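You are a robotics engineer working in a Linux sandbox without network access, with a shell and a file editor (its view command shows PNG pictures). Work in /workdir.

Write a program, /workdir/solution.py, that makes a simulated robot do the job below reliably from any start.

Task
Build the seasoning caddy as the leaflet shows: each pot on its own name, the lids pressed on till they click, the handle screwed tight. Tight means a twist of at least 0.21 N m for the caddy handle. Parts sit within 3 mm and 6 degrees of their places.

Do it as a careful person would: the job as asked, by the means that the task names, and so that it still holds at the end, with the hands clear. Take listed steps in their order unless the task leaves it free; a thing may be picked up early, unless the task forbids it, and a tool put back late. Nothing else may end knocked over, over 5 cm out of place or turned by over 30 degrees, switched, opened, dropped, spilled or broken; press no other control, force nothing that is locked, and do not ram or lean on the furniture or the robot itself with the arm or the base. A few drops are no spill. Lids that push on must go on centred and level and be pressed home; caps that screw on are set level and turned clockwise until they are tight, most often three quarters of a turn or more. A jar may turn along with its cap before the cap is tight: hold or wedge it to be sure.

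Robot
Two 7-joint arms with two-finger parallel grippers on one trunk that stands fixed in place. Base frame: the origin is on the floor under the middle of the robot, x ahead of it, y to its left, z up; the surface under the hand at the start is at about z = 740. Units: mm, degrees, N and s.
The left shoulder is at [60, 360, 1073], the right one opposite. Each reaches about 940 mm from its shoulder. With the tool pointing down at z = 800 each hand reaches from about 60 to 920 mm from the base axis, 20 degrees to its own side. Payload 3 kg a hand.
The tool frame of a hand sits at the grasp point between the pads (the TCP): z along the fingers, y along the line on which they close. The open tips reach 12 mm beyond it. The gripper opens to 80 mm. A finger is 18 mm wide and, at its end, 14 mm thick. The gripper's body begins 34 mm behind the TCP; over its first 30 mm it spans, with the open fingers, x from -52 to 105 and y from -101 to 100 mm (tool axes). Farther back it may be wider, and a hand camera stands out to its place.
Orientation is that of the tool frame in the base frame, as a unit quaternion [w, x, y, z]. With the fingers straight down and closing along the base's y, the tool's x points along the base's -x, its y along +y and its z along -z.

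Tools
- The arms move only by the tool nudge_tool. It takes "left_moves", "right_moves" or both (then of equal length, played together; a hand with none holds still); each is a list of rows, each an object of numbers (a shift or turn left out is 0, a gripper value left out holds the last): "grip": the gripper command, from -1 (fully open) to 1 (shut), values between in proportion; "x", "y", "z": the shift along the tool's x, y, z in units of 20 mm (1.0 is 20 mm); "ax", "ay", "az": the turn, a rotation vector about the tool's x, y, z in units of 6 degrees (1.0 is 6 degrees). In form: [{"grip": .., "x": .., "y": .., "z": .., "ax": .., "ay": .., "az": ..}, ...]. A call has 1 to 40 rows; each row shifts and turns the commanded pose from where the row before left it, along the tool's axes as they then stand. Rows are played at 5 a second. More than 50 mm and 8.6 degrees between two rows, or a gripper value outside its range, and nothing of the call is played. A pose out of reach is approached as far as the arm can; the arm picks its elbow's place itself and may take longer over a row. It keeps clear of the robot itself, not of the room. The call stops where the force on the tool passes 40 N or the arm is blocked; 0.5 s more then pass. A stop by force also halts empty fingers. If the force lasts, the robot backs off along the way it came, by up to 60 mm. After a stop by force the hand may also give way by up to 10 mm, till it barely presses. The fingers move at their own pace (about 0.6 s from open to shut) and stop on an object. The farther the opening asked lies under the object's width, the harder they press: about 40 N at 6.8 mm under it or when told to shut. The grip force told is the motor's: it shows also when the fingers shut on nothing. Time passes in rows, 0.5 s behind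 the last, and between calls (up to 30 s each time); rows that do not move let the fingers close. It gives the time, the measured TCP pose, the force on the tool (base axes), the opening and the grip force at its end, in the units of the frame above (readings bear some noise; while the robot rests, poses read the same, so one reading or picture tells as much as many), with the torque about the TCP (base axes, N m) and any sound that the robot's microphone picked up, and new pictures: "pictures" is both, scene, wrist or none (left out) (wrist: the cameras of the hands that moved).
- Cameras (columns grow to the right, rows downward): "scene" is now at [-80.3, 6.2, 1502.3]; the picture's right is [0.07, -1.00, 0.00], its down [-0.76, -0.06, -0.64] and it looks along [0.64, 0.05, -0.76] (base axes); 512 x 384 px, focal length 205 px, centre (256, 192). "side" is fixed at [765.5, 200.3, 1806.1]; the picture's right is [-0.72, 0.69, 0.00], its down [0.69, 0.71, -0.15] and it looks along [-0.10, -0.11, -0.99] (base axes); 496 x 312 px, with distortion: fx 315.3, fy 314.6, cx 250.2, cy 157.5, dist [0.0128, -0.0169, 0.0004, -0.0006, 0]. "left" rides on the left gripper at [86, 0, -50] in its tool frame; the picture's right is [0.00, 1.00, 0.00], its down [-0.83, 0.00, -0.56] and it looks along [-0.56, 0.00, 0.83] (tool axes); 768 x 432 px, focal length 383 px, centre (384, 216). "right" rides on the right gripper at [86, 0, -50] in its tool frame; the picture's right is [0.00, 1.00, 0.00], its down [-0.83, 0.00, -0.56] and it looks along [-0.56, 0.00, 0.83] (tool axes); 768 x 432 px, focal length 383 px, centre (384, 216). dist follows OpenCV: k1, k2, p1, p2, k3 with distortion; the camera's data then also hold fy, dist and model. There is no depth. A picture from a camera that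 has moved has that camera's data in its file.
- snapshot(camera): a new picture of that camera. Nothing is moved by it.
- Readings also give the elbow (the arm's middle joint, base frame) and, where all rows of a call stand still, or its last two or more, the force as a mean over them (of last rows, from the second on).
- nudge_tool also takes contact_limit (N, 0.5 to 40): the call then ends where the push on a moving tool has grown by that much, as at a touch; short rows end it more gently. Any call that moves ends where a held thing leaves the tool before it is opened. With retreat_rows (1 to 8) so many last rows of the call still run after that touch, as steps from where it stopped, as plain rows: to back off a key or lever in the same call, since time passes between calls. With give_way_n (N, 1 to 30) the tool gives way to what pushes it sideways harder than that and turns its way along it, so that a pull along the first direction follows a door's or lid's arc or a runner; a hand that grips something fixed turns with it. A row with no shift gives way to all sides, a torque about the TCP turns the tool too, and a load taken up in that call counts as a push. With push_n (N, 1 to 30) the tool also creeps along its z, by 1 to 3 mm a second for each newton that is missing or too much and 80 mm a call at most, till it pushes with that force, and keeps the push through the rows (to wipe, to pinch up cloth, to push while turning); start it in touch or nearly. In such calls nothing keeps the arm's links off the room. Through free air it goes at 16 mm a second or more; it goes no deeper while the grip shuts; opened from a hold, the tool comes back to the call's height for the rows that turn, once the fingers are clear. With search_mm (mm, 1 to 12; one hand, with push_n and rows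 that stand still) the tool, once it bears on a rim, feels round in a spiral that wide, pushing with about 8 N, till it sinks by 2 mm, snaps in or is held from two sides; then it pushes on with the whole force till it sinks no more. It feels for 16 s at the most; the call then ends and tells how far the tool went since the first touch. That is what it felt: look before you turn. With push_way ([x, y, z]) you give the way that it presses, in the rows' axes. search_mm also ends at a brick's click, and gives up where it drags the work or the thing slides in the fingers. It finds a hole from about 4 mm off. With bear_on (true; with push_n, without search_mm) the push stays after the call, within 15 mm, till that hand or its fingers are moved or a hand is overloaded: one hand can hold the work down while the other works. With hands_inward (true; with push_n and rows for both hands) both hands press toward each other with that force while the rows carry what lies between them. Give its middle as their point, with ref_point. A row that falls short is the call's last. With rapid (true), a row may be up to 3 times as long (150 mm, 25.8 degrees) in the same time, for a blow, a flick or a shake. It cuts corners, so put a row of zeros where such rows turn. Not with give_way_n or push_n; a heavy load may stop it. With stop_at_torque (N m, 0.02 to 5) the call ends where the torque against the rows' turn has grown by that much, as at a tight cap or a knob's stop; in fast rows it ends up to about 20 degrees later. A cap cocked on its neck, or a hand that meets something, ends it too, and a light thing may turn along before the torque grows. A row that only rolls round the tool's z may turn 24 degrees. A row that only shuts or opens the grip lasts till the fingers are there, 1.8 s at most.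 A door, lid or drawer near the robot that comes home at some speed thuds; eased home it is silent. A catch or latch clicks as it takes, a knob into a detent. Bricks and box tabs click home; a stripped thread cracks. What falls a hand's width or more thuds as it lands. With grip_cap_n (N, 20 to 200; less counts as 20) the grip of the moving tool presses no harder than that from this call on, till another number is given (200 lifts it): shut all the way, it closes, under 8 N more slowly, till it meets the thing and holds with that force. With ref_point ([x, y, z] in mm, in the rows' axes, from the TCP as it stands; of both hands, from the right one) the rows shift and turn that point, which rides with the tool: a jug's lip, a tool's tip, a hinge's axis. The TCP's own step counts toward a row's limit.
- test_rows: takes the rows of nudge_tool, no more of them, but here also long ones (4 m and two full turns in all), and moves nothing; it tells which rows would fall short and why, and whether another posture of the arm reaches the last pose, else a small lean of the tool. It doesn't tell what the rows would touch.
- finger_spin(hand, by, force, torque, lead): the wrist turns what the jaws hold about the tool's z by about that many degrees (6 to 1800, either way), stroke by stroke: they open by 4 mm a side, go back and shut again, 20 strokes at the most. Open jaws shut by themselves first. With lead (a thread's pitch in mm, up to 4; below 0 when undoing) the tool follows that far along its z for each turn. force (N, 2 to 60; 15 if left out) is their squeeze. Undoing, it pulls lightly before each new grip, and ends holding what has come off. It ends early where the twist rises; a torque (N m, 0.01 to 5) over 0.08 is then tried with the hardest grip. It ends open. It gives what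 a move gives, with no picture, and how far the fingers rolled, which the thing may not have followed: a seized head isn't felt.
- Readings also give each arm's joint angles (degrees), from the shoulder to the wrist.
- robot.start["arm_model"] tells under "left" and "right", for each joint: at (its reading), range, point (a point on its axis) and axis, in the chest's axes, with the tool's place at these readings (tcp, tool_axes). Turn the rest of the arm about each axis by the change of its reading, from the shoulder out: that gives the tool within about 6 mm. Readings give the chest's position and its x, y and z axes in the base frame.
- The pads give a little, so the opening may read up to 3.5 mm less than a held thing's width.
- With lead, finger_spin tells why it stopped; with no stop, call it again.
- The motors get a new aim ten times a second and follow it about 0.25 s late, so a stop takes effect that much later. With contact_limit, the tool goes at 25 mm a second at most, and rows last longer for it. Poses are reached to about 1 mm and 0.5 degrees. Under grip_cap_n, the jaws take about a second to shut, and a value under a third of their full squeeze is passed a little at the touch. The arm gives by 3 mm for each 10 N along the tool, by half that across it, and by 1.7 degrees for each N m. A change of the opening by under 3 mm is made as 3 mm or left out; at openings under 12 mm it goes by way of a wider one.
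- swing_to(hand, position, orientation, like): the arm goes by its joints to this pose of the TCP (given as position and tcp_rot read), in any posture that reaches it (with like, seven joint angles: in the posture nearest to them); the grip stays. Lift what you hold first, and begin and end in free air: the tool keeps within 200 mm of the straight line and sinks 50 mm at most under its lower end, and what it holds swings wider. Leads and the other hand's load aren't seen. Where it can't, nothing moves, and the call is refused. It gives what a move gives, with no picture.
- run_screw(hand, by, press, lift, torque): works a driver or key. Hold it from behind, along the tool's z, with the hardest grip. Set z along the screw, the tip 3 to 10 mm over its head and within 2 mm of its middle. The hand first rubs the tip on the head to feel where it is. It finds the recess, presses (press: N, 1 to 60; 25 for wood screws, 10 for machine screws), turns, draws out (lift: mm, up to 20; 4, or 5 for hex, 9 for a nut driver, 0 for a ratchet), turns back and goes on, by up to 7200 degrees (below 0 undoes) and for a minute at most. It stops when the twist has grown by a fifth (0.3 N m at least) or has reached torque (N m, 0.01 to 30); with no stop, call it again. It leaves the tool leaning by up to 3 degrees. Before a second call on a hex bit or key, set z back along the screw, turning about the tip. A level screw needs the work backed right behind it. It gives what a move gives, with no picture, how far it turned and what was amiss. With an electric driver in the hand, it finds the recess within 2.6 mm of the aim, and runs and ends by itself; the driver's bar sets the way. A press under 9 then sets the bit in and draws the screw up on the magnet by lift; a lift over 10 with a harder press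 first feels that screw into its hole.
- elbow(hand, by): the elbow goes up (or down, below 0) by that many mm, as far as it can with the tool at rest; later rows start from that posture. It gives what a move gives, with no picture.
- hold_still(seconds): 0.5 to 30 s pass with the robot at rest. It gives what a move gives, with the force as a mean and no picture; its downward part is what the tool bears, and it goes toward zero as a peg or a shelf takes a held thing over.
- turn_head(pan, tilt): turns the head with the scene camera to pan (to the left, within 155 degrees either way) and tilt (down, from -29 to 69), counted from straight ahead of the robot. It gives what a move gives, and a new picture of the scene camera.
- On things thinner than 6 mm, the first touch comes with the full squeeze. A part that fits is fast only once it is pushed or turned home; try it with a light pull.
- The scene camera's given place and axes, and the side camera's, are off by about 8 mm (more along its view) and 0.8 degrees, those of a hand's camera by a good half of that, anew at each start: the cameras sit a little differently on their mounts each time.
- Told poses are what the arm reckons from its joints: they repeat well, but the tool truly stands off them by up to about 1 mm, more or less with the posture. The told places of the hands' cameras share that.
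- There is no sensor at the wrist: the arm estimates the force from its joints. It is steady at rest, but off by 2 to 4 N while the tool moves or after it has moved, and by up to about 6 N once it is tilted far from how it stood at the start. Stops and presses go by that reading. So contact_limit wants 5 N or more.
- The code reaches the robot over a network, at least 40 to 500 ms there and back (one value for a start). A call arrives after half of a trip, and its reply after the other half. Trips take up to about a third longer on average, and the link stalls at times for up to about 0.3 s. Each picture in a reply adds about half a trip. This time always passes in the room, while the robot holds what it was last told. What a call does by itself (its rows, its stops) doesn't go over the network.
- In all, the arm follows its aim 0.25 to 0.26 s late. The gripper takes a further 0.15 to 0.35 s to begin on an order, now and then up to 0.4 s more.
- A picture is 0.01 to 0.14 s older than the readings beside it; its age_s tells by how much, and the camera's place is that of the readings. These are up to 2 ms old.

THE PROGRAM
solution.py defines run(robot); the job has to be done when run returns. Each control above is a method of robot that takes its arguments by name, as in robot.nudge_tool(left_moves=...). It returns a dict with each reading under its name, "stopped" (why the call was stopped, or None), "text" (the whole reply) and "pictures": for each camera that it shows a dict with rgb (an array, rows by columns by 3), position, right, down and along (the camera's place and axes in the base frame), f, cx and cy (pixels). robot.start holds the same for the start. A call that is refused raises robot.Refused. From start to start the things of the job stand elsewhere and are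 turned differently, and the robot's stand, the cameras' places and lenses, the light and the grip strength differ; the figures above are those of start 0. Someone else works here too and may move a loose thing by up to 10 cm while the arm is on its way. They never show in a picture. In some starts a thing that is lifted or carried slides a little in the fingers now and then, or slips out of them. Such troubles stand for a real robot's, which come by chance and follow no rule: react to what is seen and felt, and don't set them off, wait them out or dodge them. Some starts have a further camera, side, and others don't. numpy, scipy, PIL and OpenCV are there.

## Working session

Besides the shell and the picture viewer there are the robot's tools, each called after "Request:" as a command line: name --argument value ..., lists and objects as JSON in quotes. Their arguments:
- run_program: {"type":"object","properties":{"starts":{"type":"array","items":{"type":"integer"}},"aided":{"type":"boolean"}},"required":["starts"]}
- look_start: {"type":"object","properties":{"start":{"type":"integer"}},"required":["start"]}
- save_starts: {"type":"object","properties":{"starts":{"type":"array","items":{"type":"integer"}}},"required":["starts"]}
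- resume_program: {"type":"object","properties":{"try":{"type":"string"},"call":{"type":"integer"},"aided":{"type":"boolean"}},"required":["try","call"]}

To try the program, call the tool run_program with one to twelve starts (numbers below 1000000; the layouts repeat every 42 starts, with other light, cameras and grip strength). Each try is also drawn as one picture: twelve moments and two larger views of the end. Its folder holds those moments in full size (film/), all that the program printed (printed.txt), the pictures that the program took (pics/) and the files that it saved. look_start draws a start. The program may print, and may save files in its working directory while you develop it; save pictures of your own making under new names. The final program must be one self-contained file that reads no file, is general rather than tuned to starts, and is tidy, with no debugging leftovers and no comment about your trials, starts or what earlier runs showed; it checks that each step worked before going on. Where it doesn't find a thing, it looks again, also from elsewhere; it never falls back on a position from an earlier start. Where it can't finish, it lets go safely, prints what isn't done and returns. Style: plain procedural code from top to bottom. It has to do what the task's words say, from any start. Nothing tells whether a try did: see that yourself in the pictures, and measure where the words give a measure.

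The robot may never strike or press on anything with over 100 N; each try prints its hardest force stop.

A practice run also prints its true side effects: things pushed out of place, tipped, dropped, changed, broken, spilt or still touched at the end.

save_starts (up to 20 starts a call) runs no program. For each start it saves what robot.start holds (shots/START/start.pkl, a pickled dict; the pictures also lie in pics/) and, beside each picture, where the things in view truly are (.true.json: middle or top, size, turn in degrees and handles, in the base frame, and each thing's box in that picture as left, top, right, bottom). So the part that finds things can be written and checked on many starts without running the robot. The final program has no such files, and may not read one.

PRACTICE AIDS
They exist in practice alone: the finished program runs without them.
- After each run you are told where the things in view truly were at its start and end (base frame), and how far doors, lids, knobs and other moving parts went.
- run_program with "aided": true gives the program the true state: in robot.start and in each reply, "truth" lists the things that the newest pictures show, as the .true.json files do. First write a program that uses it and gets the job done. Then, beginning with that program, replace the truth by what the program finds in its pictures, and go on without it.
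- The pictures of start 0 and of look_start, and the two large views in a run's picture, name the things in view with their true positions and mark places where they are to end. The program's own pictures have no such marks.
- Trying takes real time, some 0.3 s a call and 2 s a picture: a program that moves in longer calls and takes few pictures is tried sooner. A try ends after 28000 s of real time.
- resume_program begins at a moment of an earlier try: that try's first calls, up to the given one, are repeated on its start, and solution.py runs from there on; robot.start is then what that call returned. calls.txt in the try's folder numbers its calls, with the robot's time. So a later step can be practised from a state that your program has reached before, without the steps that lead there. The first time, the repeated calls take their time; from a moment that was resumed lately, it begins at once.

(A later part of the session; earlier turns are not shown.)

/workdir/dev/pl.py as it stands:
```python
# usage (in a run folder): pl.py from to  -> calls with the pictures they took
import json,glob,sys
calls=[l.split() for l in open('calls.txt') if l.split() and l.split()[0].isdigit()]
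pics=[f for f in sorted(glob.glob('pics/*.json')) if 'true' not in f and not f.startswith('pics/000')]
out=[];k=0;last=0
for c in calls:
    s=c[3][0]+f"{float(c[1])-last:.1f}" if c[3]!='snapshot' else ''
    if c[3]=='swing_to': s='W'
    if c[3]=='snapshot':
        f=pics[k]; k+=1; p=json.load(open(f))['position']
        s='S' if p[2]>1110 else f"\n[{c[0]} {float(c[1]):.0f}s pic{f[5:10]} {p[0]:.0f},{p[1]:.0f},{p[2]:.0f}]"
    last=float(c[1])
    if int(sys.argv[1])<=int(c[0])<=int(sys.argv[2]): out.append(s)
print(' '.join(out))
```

View /workdir/dev/m.png

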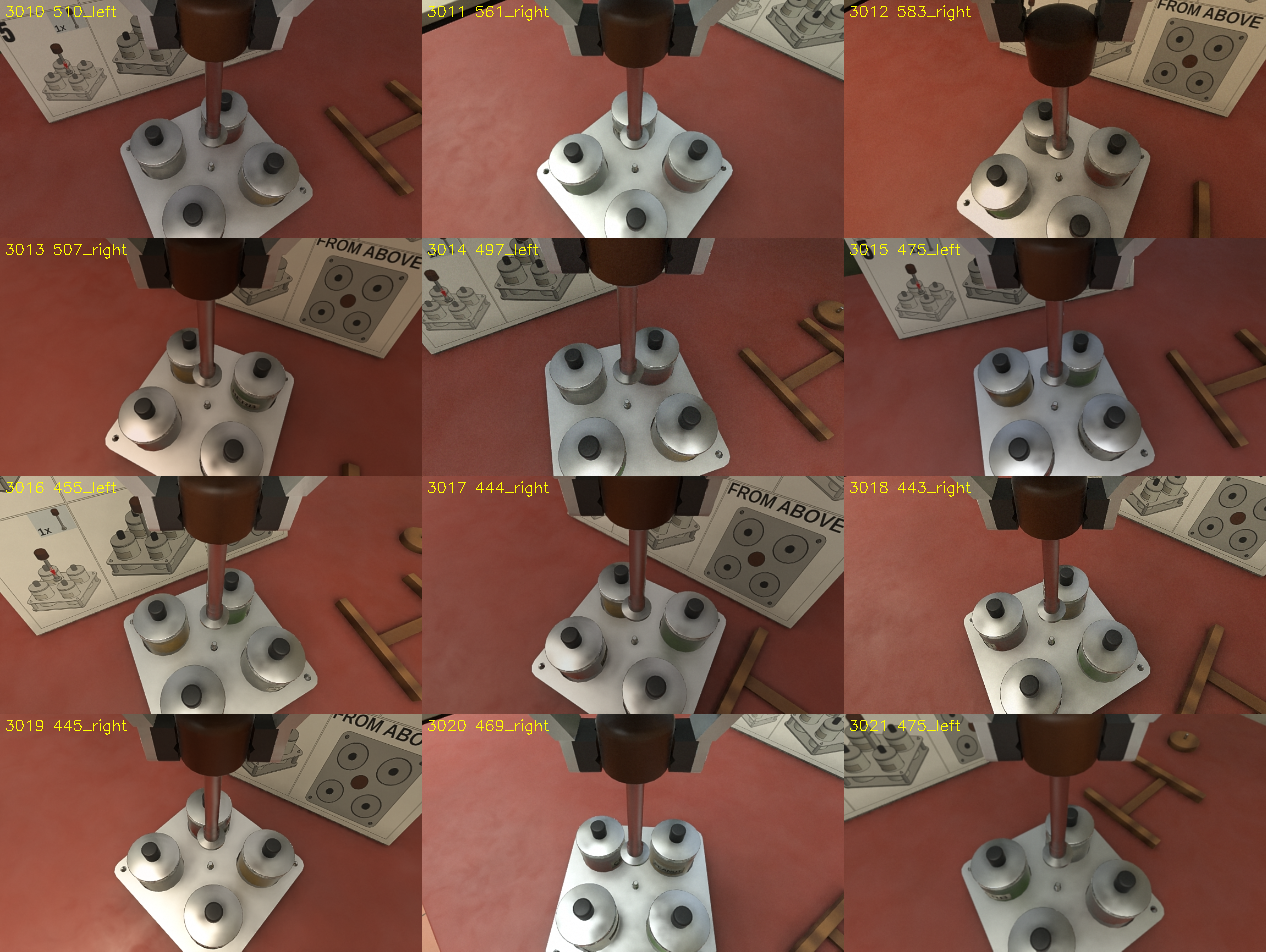

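```bash
cd /workdir/runs; for s in 3011 3012 3013 3014; do echo "== $s"; (cd 056_start$s; python3 /workdir/dev/pl.py 60 2000 | grep -B1 "W S W S" | cut -c1-170); done
python3 - <<'EOF'
import cv2,glob,numpy as np
ims=[]
for d in sorted(glob.glob('/workdir/runs/056_*')):
    f=[f for f in sorted(glob.glob(d+'/pics/*.png')) if 'scene' not in f and 'side' not in f][-1]
    im=cv2.resize(cv2.imread(f)[::-1,::-1],None,fx=.45,fy=.45); cv2.putText(im,d[-4:]+' '+f.split('/')[-1][:-4],(4,16),0,.5,(0,255,255),1); ims.append(im)
cv2.imwrite('/workdir/dev/m.png',np.vstack([np.hstack(ims[i:i+4]) for i in range(0,12,4)]))
EOF
```

```text
== 3011
[343 583s pic386_l 365,126,947] n2.1 n2.2 n0.7 n0.8 n0.8 n3.3 n1.1 n1.2 n1.2 n1.2 n1.2 n1.2 n1.1 n1.7 n1.7 n1.2 
[360 606s pic403_l 365,127,960] n2.1 n1.8 n1.8 S W S W S W S n1.6 n1.2 W S W S W S W S n15.2 W n1.8 
--
[421 698s pic467_r 386,-342,956] n1.1 
[423 699s pic469_r 388,-343,964] n1.0 n0.8 W S n1.5 W W S W S W S n18.5 n1.0 n2.0 n2.2 
== 3012
[326 578s pic367_r 710,-114,959] n9.4 n1.3 W W n1.6 
[332 596s pic373_l 516,-63,891] n1.1 n0.8 n0.8 n0.8 n3.4 n2.4 n1.4 n1.7 n1.2 n1.8 n1.7 n1.8 W S W S W n1.6 S W S n1.6 n1.2 W S W S W S W S n14.3 n1.2 W n2.3 
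--
[417 734s pic462_r 626,-111,945] n1.9 n2.2 n0.8 n0.8 n0.8 n3.4 n1.2 n1.2 n1.2 n1.2 n1.2 n1.2 n1.2 n1.2 n1.2 n1.2 n1.4 n1.8 n1.2 
[437 760s pic483_r 628,-111,961] n2.3 n1.3 W S W S W S W S n1.8 n1.4 W S W S W S W S n26.0 n1.4 W n2.0 
== 3013
n1.7 n1.8 W S W S W S W S n1.0 n1.3 W S W S W S W S n31.9 n1.1 W n1.7 
--
[370 685s pic411_l 553,14,946] n1.9 n2.0 n0.7 n0.8 n0.8 n3.4 n1.2 n1.1 n1.2 n1.1 n1.2 n1.2 n1.1 n1.2 n1.1 n1.2 n1.6 n1.7 n1.2 
[390 711s pic431_l 553,14,962] n2.2 n1.2 W S W S W S W S n1.6 n1.4 W S W S W S W S n20.4 W n1.7 
== 3014
[72 138s pic088_r 574,-9,932] n10.7 n1.3 W W n1.6 
[78 157s pic096_l 392,220,924] n1.9 n0.8 n0.8 n3.4 n2.5 n1.8 n1.3 n1.9 n0.8 n1.6 W S W S W S W S n1.2 n1.2 W S W S W S W S n23.7 n1.2 W n2.2 
--
[366 663s pic407_r 519,-47,945] n1.9 n2.2 n0.8 n3.5 n1.2 n1.2 n1.2 n1.2 n1.2 n1.2 n1.2 n1.2 n1.2 n1.2 n1.6 n1.8 n1.3 
[384 688s pic426_r 520,-46,958] n2.5 n1.2 W S W S W S W S n1.8 n1.5 W S W S W S W S n21.2 n1.4 W n1.4 n1.3 
```

View /workdir/dev/m.png

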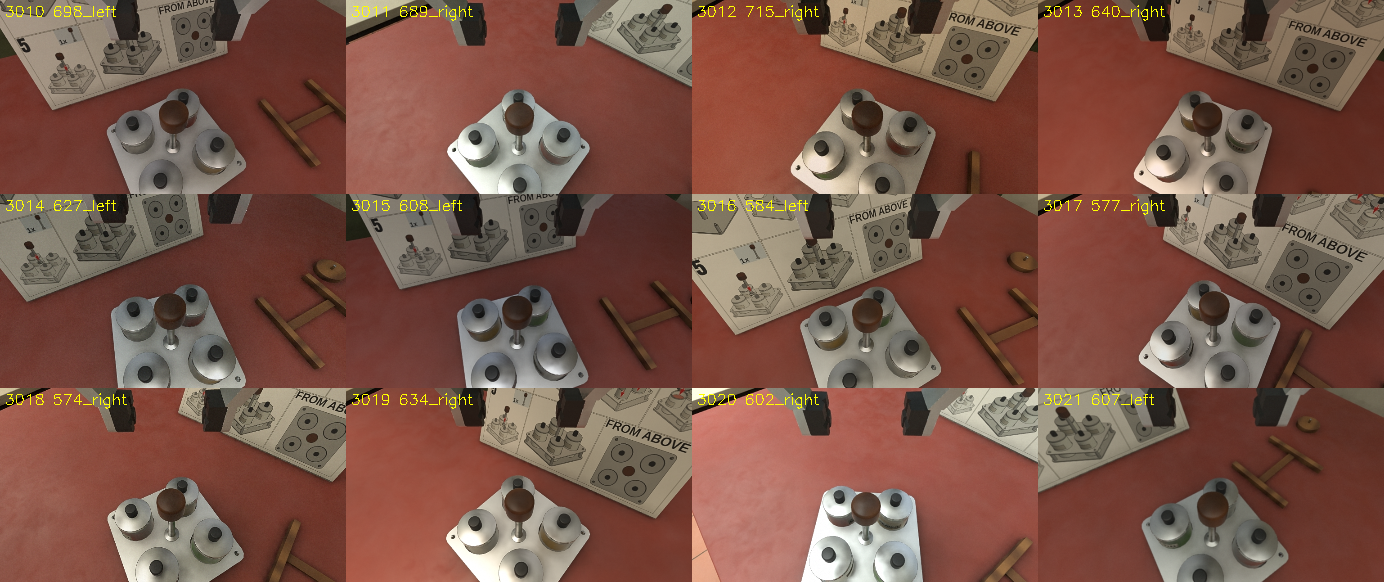

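```bash
cd /workdir/runs; (cd 056_start3013; python3 /workdir/dev/pl.py 20 130 | cut -c1-170); (cd 056_start3012; python3 /workdir/dev/pl.py 340 385 | cut -c1-120); (cd 056_start3014; python3 /workdir/dev/pl.py 85 125 | cut -c1-120); (cd 056_start3011; python3 /workdir/dev/pl.py 424 460 | cut -c1-120)
```

```text
S W n1.9 
[23 33s pic027_r 485,-157,980] n3.3 n1.0 
[26 37s pic031_r 685,-155,955] n3.1 
[28 40s pic033_r 585,-109,955] n3.2 
[30 43s pic036_r 613,-2,955] n1.5 W W n2.0 
[35 52s pic042_l 505,39,982] n2.2 n1.8 n0.8 
[39 57s pic047_l 591,-127,956] n2.1 n1.9 
[42 61s pic050_l 583,-16,957] n2.1 n1.7 
[45 65s pic054_l 690,12,956] n31.8 n1.3 W W n2.1 
[51 107s pic062_r 720,-148,889] n1.1 n0.7 n1.1 n3.2 n2.3 n1.2 n1.1 n1.8 n1.7 n1.8 W S W S W S W S n1.0 n1.3 W S W S W S W S n31.9 n1.1 W n1.7 
[84 182s pic101_r 709,-67,874] n1.0 n0.8 n3.1 n2.4 n1.4 n1.7 
[91 193s pic109_r 708,-68,823] n1.8 n2.8 n1.1 n0.8 n0.8 n0.7 n2.5 n0.8 n1.1 n1.0 n1.8 n2.0 n1.7 W n1.8 
[107 216s pic127_r 515,-242,934] n1.3 n0.8 n0.8 n5.1 n1.9 n0.8 n1.6 n1.8 
[116 230s pic137_r 515,-244,843] n2.3 n1.7 n1.8 
[120 236s pic142_r 601,-135,923] n1.7 n3.2 n0.8 n0.7 n0.8 n3.3 n0.9 n0.9 n1.8 n1.3
n1.7 n1.2 n1.8 n1.7 n1.8 W S W S W n1.6 S W S n1.6 n1.2 W S W S W S W S n14.3 n1.2 W n2.3 
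[368 660s pic411_l 515,-65,890] n1.2 n0.8 n0.8 n3.4 n2.4 n1.2 n1.8 
[376 672s pic420_l 515,-66,841] n2.3 n2.3 
[379 677s pic423_l 635,49,946] n1.8 n2.2 n0.8 n0.8 n0.8 n3.2
n1.3 n1.9 n0.8 n1.6 W S W S W S W S n1.2 n1.2 W S W S W S W S n23.7 n1.2 W n2.2 
[111 224s pic133_l 466,246,924] n1.1 n0.8 n0.8 n3.2 n2.4 n1.9 n1.8 
[119 236s pic142_l 466,246,874] n1.8 n2.5 
[122 240s pic145_l 611,100,947] n1.4 n2.4 n0.8
n1.0 n0.8 W S n1.5 W W S W S W S n18.5 n1.0 n2.0 n2.2 
[440 737s pic487_r 377,-447,905] n0.9 n1.2 
[443 739s pic490_r 328,-398,929] n1.8 n0.8 n0.8 n0.8 n0.8 n3.5 n2.5 n0.8 n1.2 n1.8 n1.2 n2.4 n2.6 n1.2 n0.8 n0.8 n0.8
```

```bash
cd /workdir/runs; python3 - <<'EOF'
import cv2,glob,numpy as np
sel=[('3011',['467','469','487']),('3012',['373','411','420']),('3013',['062','101','109']),('3014',['096','133','142'])]
rows=[]
for s,ns in sel:
    r=[]
    for n in ns:
        f=glob.glob(f'056_start{s}/pics/{n}_*.png')[0]
        im=cv2.resize(cv2.imread(f)[::-1,::-1],None,fx=.5,fy=.5); cv2.putText(im,s+' '+n,(4,16),0,.5,(0,255,255),1); r.append(im)
    rows.append(np.hstack(r))
cv2.imwrite('/workdir/dev/m.png',np.vstack(rows))
EOF
```

```text
(no output)
```

View /workdir/dev/m.png

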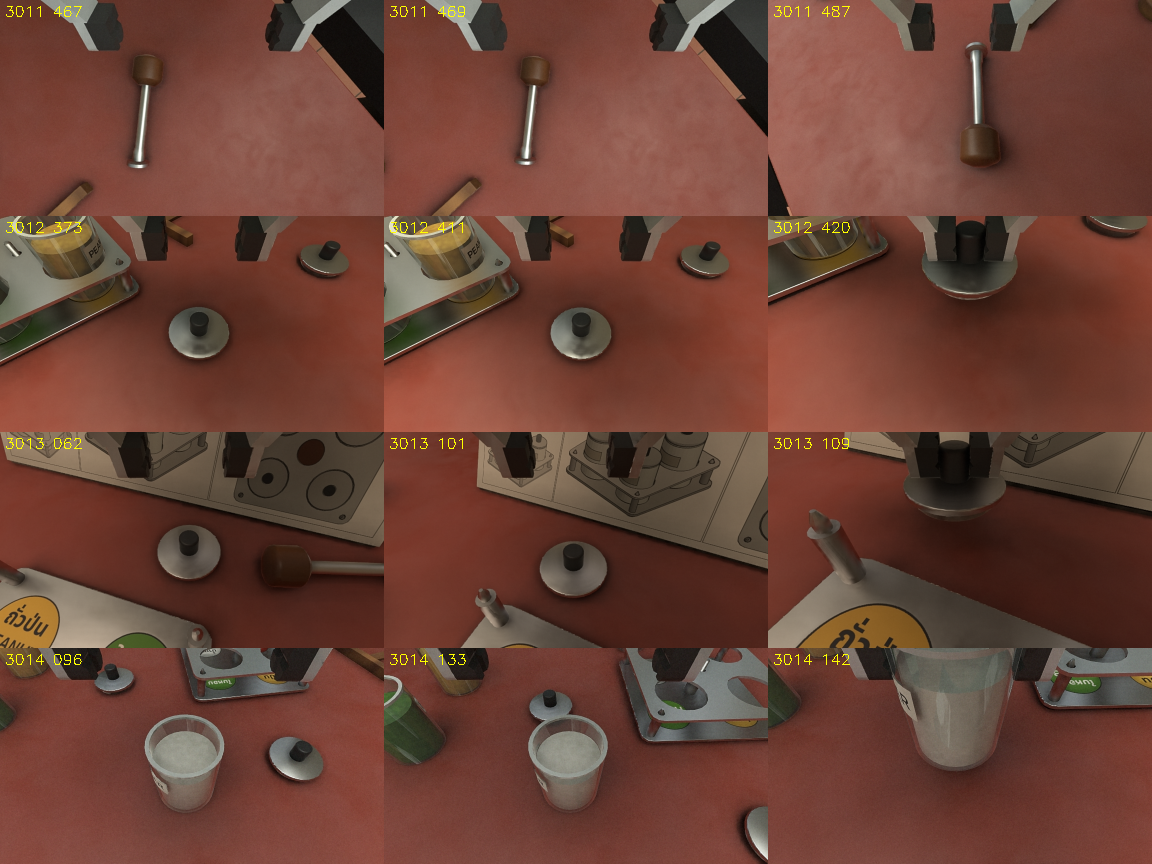

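```bash
cd /workdir; cat > solution.py <<'EOF'
def run(robot):
    s = robot.start
    print(s['stopped'], '|', {k: v for k, v in s.items() if ('gap' in k or 'angles' in k or 'position' in k or 'leant' in k or 'heard' in k or 'elbow' in k) and 'chest' not in k})
EOF
```

```text
(no output)
```

Request:
resume_program --try "056_start3011" --call 422 --aided true

```text
start 3011: the program ran to its end; ended at 699 s after 0 calls; force stops 0; side effects: none; picture: runs/057_start3011/film.png
truly, at the start (base frame, mm): caddy base middle [478.0, 33.0, 766.0], turned 90.0 degrees; caddy well plate middle [587.0, -284.0, 755.0], turned -86.0 degrees; chilli seasoning pot middle [766.0, -95.0, 775.0], turned 71.0 degrees; sugar seasoning pot middle [699.0, 236.0, 775.0], turned -110.0 degrees; peanut seasoning pot middle [445.0, -139.0, 775.0], turned -123.0 degrees; herb seasoning pot middle [660.0, -40.0, 775.0], turned 147.0 degrees; seasoning pot lid middle [692.0, 351.0, 754.0], turned -75.0 degrees; seasoning pot lid middle [682.0, 96.0, 754.0], turned -32.0 degrees; seasoning pot lid middle [728.0, -199.0, 754.0], turned -66.0 degrees; seasoning pot lid middle [594.0, -128.0, 754.0], turned -75.0 degrees; caddy handle middle [459.0, -257.0, 762.0], turned -171.0 degrees; wooden plate rest middle [587.0, -284.0, 747.0], turned -86.0 degrees; wooden peg stand middle [620.0, -455.0, 751.0], turned -90.0 degrees
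truly, at the end (base frame, mm): caddy base middle [478.0, 33.0, 766.0], turned 90.0 degrees; caddy well plate middle [478.0, 32.0, 777.0], turned -90.0 degrees; chilli seasoning pot middle [521.0, -10.0, 782.0], turned 132.0 degrees; sugar seasoning pot middle [521.0, 74.0, 782.0], turned -117.0 degrees; peanut seasoning pot middle [435.0, -10.0, 782.0], turned 155.0 degrees; herb seasoning pot middle [436.0, 74.0, 782.0], turned 137.0 degrees; seasoning pot lid middle [436.0, 74.0, 824.0], turned -112.0 degrees; seasoning pot lid middle [521.0, -10.0, 824.0], turned -48.0 degrees; seasoning pot lid middle [521.0, 74.0, 824.0], turned -36.0 degrees; seasoning pot lid middle [435.0, -10.0, 824.0], turned -107.0 degrees; caddy handle middle [420.0, -381.0, 754.0], turned 120.0 degrees; wooden plate rest middle [586.0, -284.0, 747.0], turned -86.0 degrees; wooden peg stand middle [620.0, -455.0, 751.0], turned -90.0 degrees
None | {'left_position': [399.8, 400.1, 1075.4], 'left_finger_gap': 79.8, 'left_joint angles': [2.8, -31.2, -8.2, 146.5, -4.9, 74.2, -2.0], 'left_elbow': [-33.1, 376.0, 1386.1], 'right_position': [357.4, -378.4, 877.2], 'right_finger_gap': 79.9, 'right_joint angles': [-60.8, -33.0, 57.8, 173.8, 89.9, 52.2, 48.2], 'right_elbow': [54.9, -207.8, 1362.0]}
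```

Request:
resume_program --try "056_start3012" --call 340 --aided true

```text
start 3012: the program ran to its end; ended at 609 s after 0 calls; force stops 0; side effects: none; picture: runs/058_start3012/film.png
truly, at the start (base frame, mm): caddy base middle [748.0, -36.0, 766.0], turned 85.0 degrees; caddy well plate middle [763.0, -270.0, 755.0], turned -86.0 degrees; chilli seasoning pot middle [643.0, 318.0, 775.0], turned 26.0 degrees; sugar seasoning pot middle [892.0, -9.0, 775.0], turned -64.0 degrees; peanut seasoning pot middle [840.0, 182.0, 775.0], turned -15.0 degrees; herb seasoning pot middle [738.0, 356.0, 775.0], turned 131.0 degrees; seasoning pot lid middle [519.0, 84.0, 754.0], turned -103.0 degrees; seasoning pot lid middle [849.0, 388.0, 754.0], turned 137.0 degrees; seasoning pot lid middle [580.0, -121.0, 754.0], turned -71.0 degrees; seasoning pot lid middle [553.0, -300.0, 754.0], turned 71.0 degrees; caddy handle middle [759.0, -491.0, 754.0], turned -75.0 degrees; wooden peg stand middle [720.0, -405.0, 751.0], turned -90.0 degrees; wooden plate rest middle [763.0, -270.0, 747.0], turned -86.0 degrees
truly, at the end (base frame, mm): caddy base middle [750.0, -38.0, 766.0], turned 85.0 degrees; caddy well plate middle [750.0, -38.0, 777.0], turned -95.0 degrees; chilli seasoning pot middle [789.0, -83.0, 782.0], turned 24.0 degrees; sugar seasoning pot middle [796.0, -1.0, 782.0], turned 21.0 degrees; peanut seasoning pot middle [705.0, -77.0, 782.0], turned -37.0 degrees; herb seasoning pot middle [712.0, 7.0, 782.0], turned 103.0 degrees; seasoning pot lid middle [789.0, -83.0, 824.0], turned -127.0 degrees; seasoning pot lid middle [796.0, -1.0, 824.0], turned 123.0 degrees; seasoning pot lid middle [579.0, -122.0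, 754.0], turned -69.0 degrees; seasoning pot lid middle [553.0, -300.0, 754.0], turned 71.0 degrees; caddy handle middle [759.0, -491.0, 754.0], turned -75.0 degrees; wooden plate rest middle [764.0, -271.0, 747.0], turned -86.0 degrees; wooden peg stand middle [720.0, -405.0, 751.0], turned -90.0 degrees
stopped in row 6 (left hand): the held thing left the tool; the commanded pose is now the measured one | {'left_position': [579.4, -121.5, 789.9], 'left_finger_gap': 0.0, 'left_joint angles': [41.3, 49.5, 1.9, 86.4, -2.0, 44.1, 1.0], 'left_elbow': [279.1, 163.9, 1214.9], 'right_position': [399.8, -399.8, 1075.2], 'right_finger_gap': 25.7, 'right_joint angles': [-5.1, -30.8, -1.0, 146.5, -1.4, 74.1, -5.6], 'right_elbow': [-31.0, -352.9, 1387.0]}
```

```bash
cd /workdir; cp dev/final_v3.py solution.py; cmp solution.py runs/056_start3021/solution.py && echo restored
```

```text
restored
```

```bash
cd /workdir; cmp solution.py runs/056_start3021/solution.py && echo "identical to the file of the last 12 tries"; python3 -c "import solution; print(callable(solution.run))"; grep -n -i -c "truth\|debug\|open(\|pickle" solution.py
```

```text
identical to the file of the last 12 tries
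True
0
```

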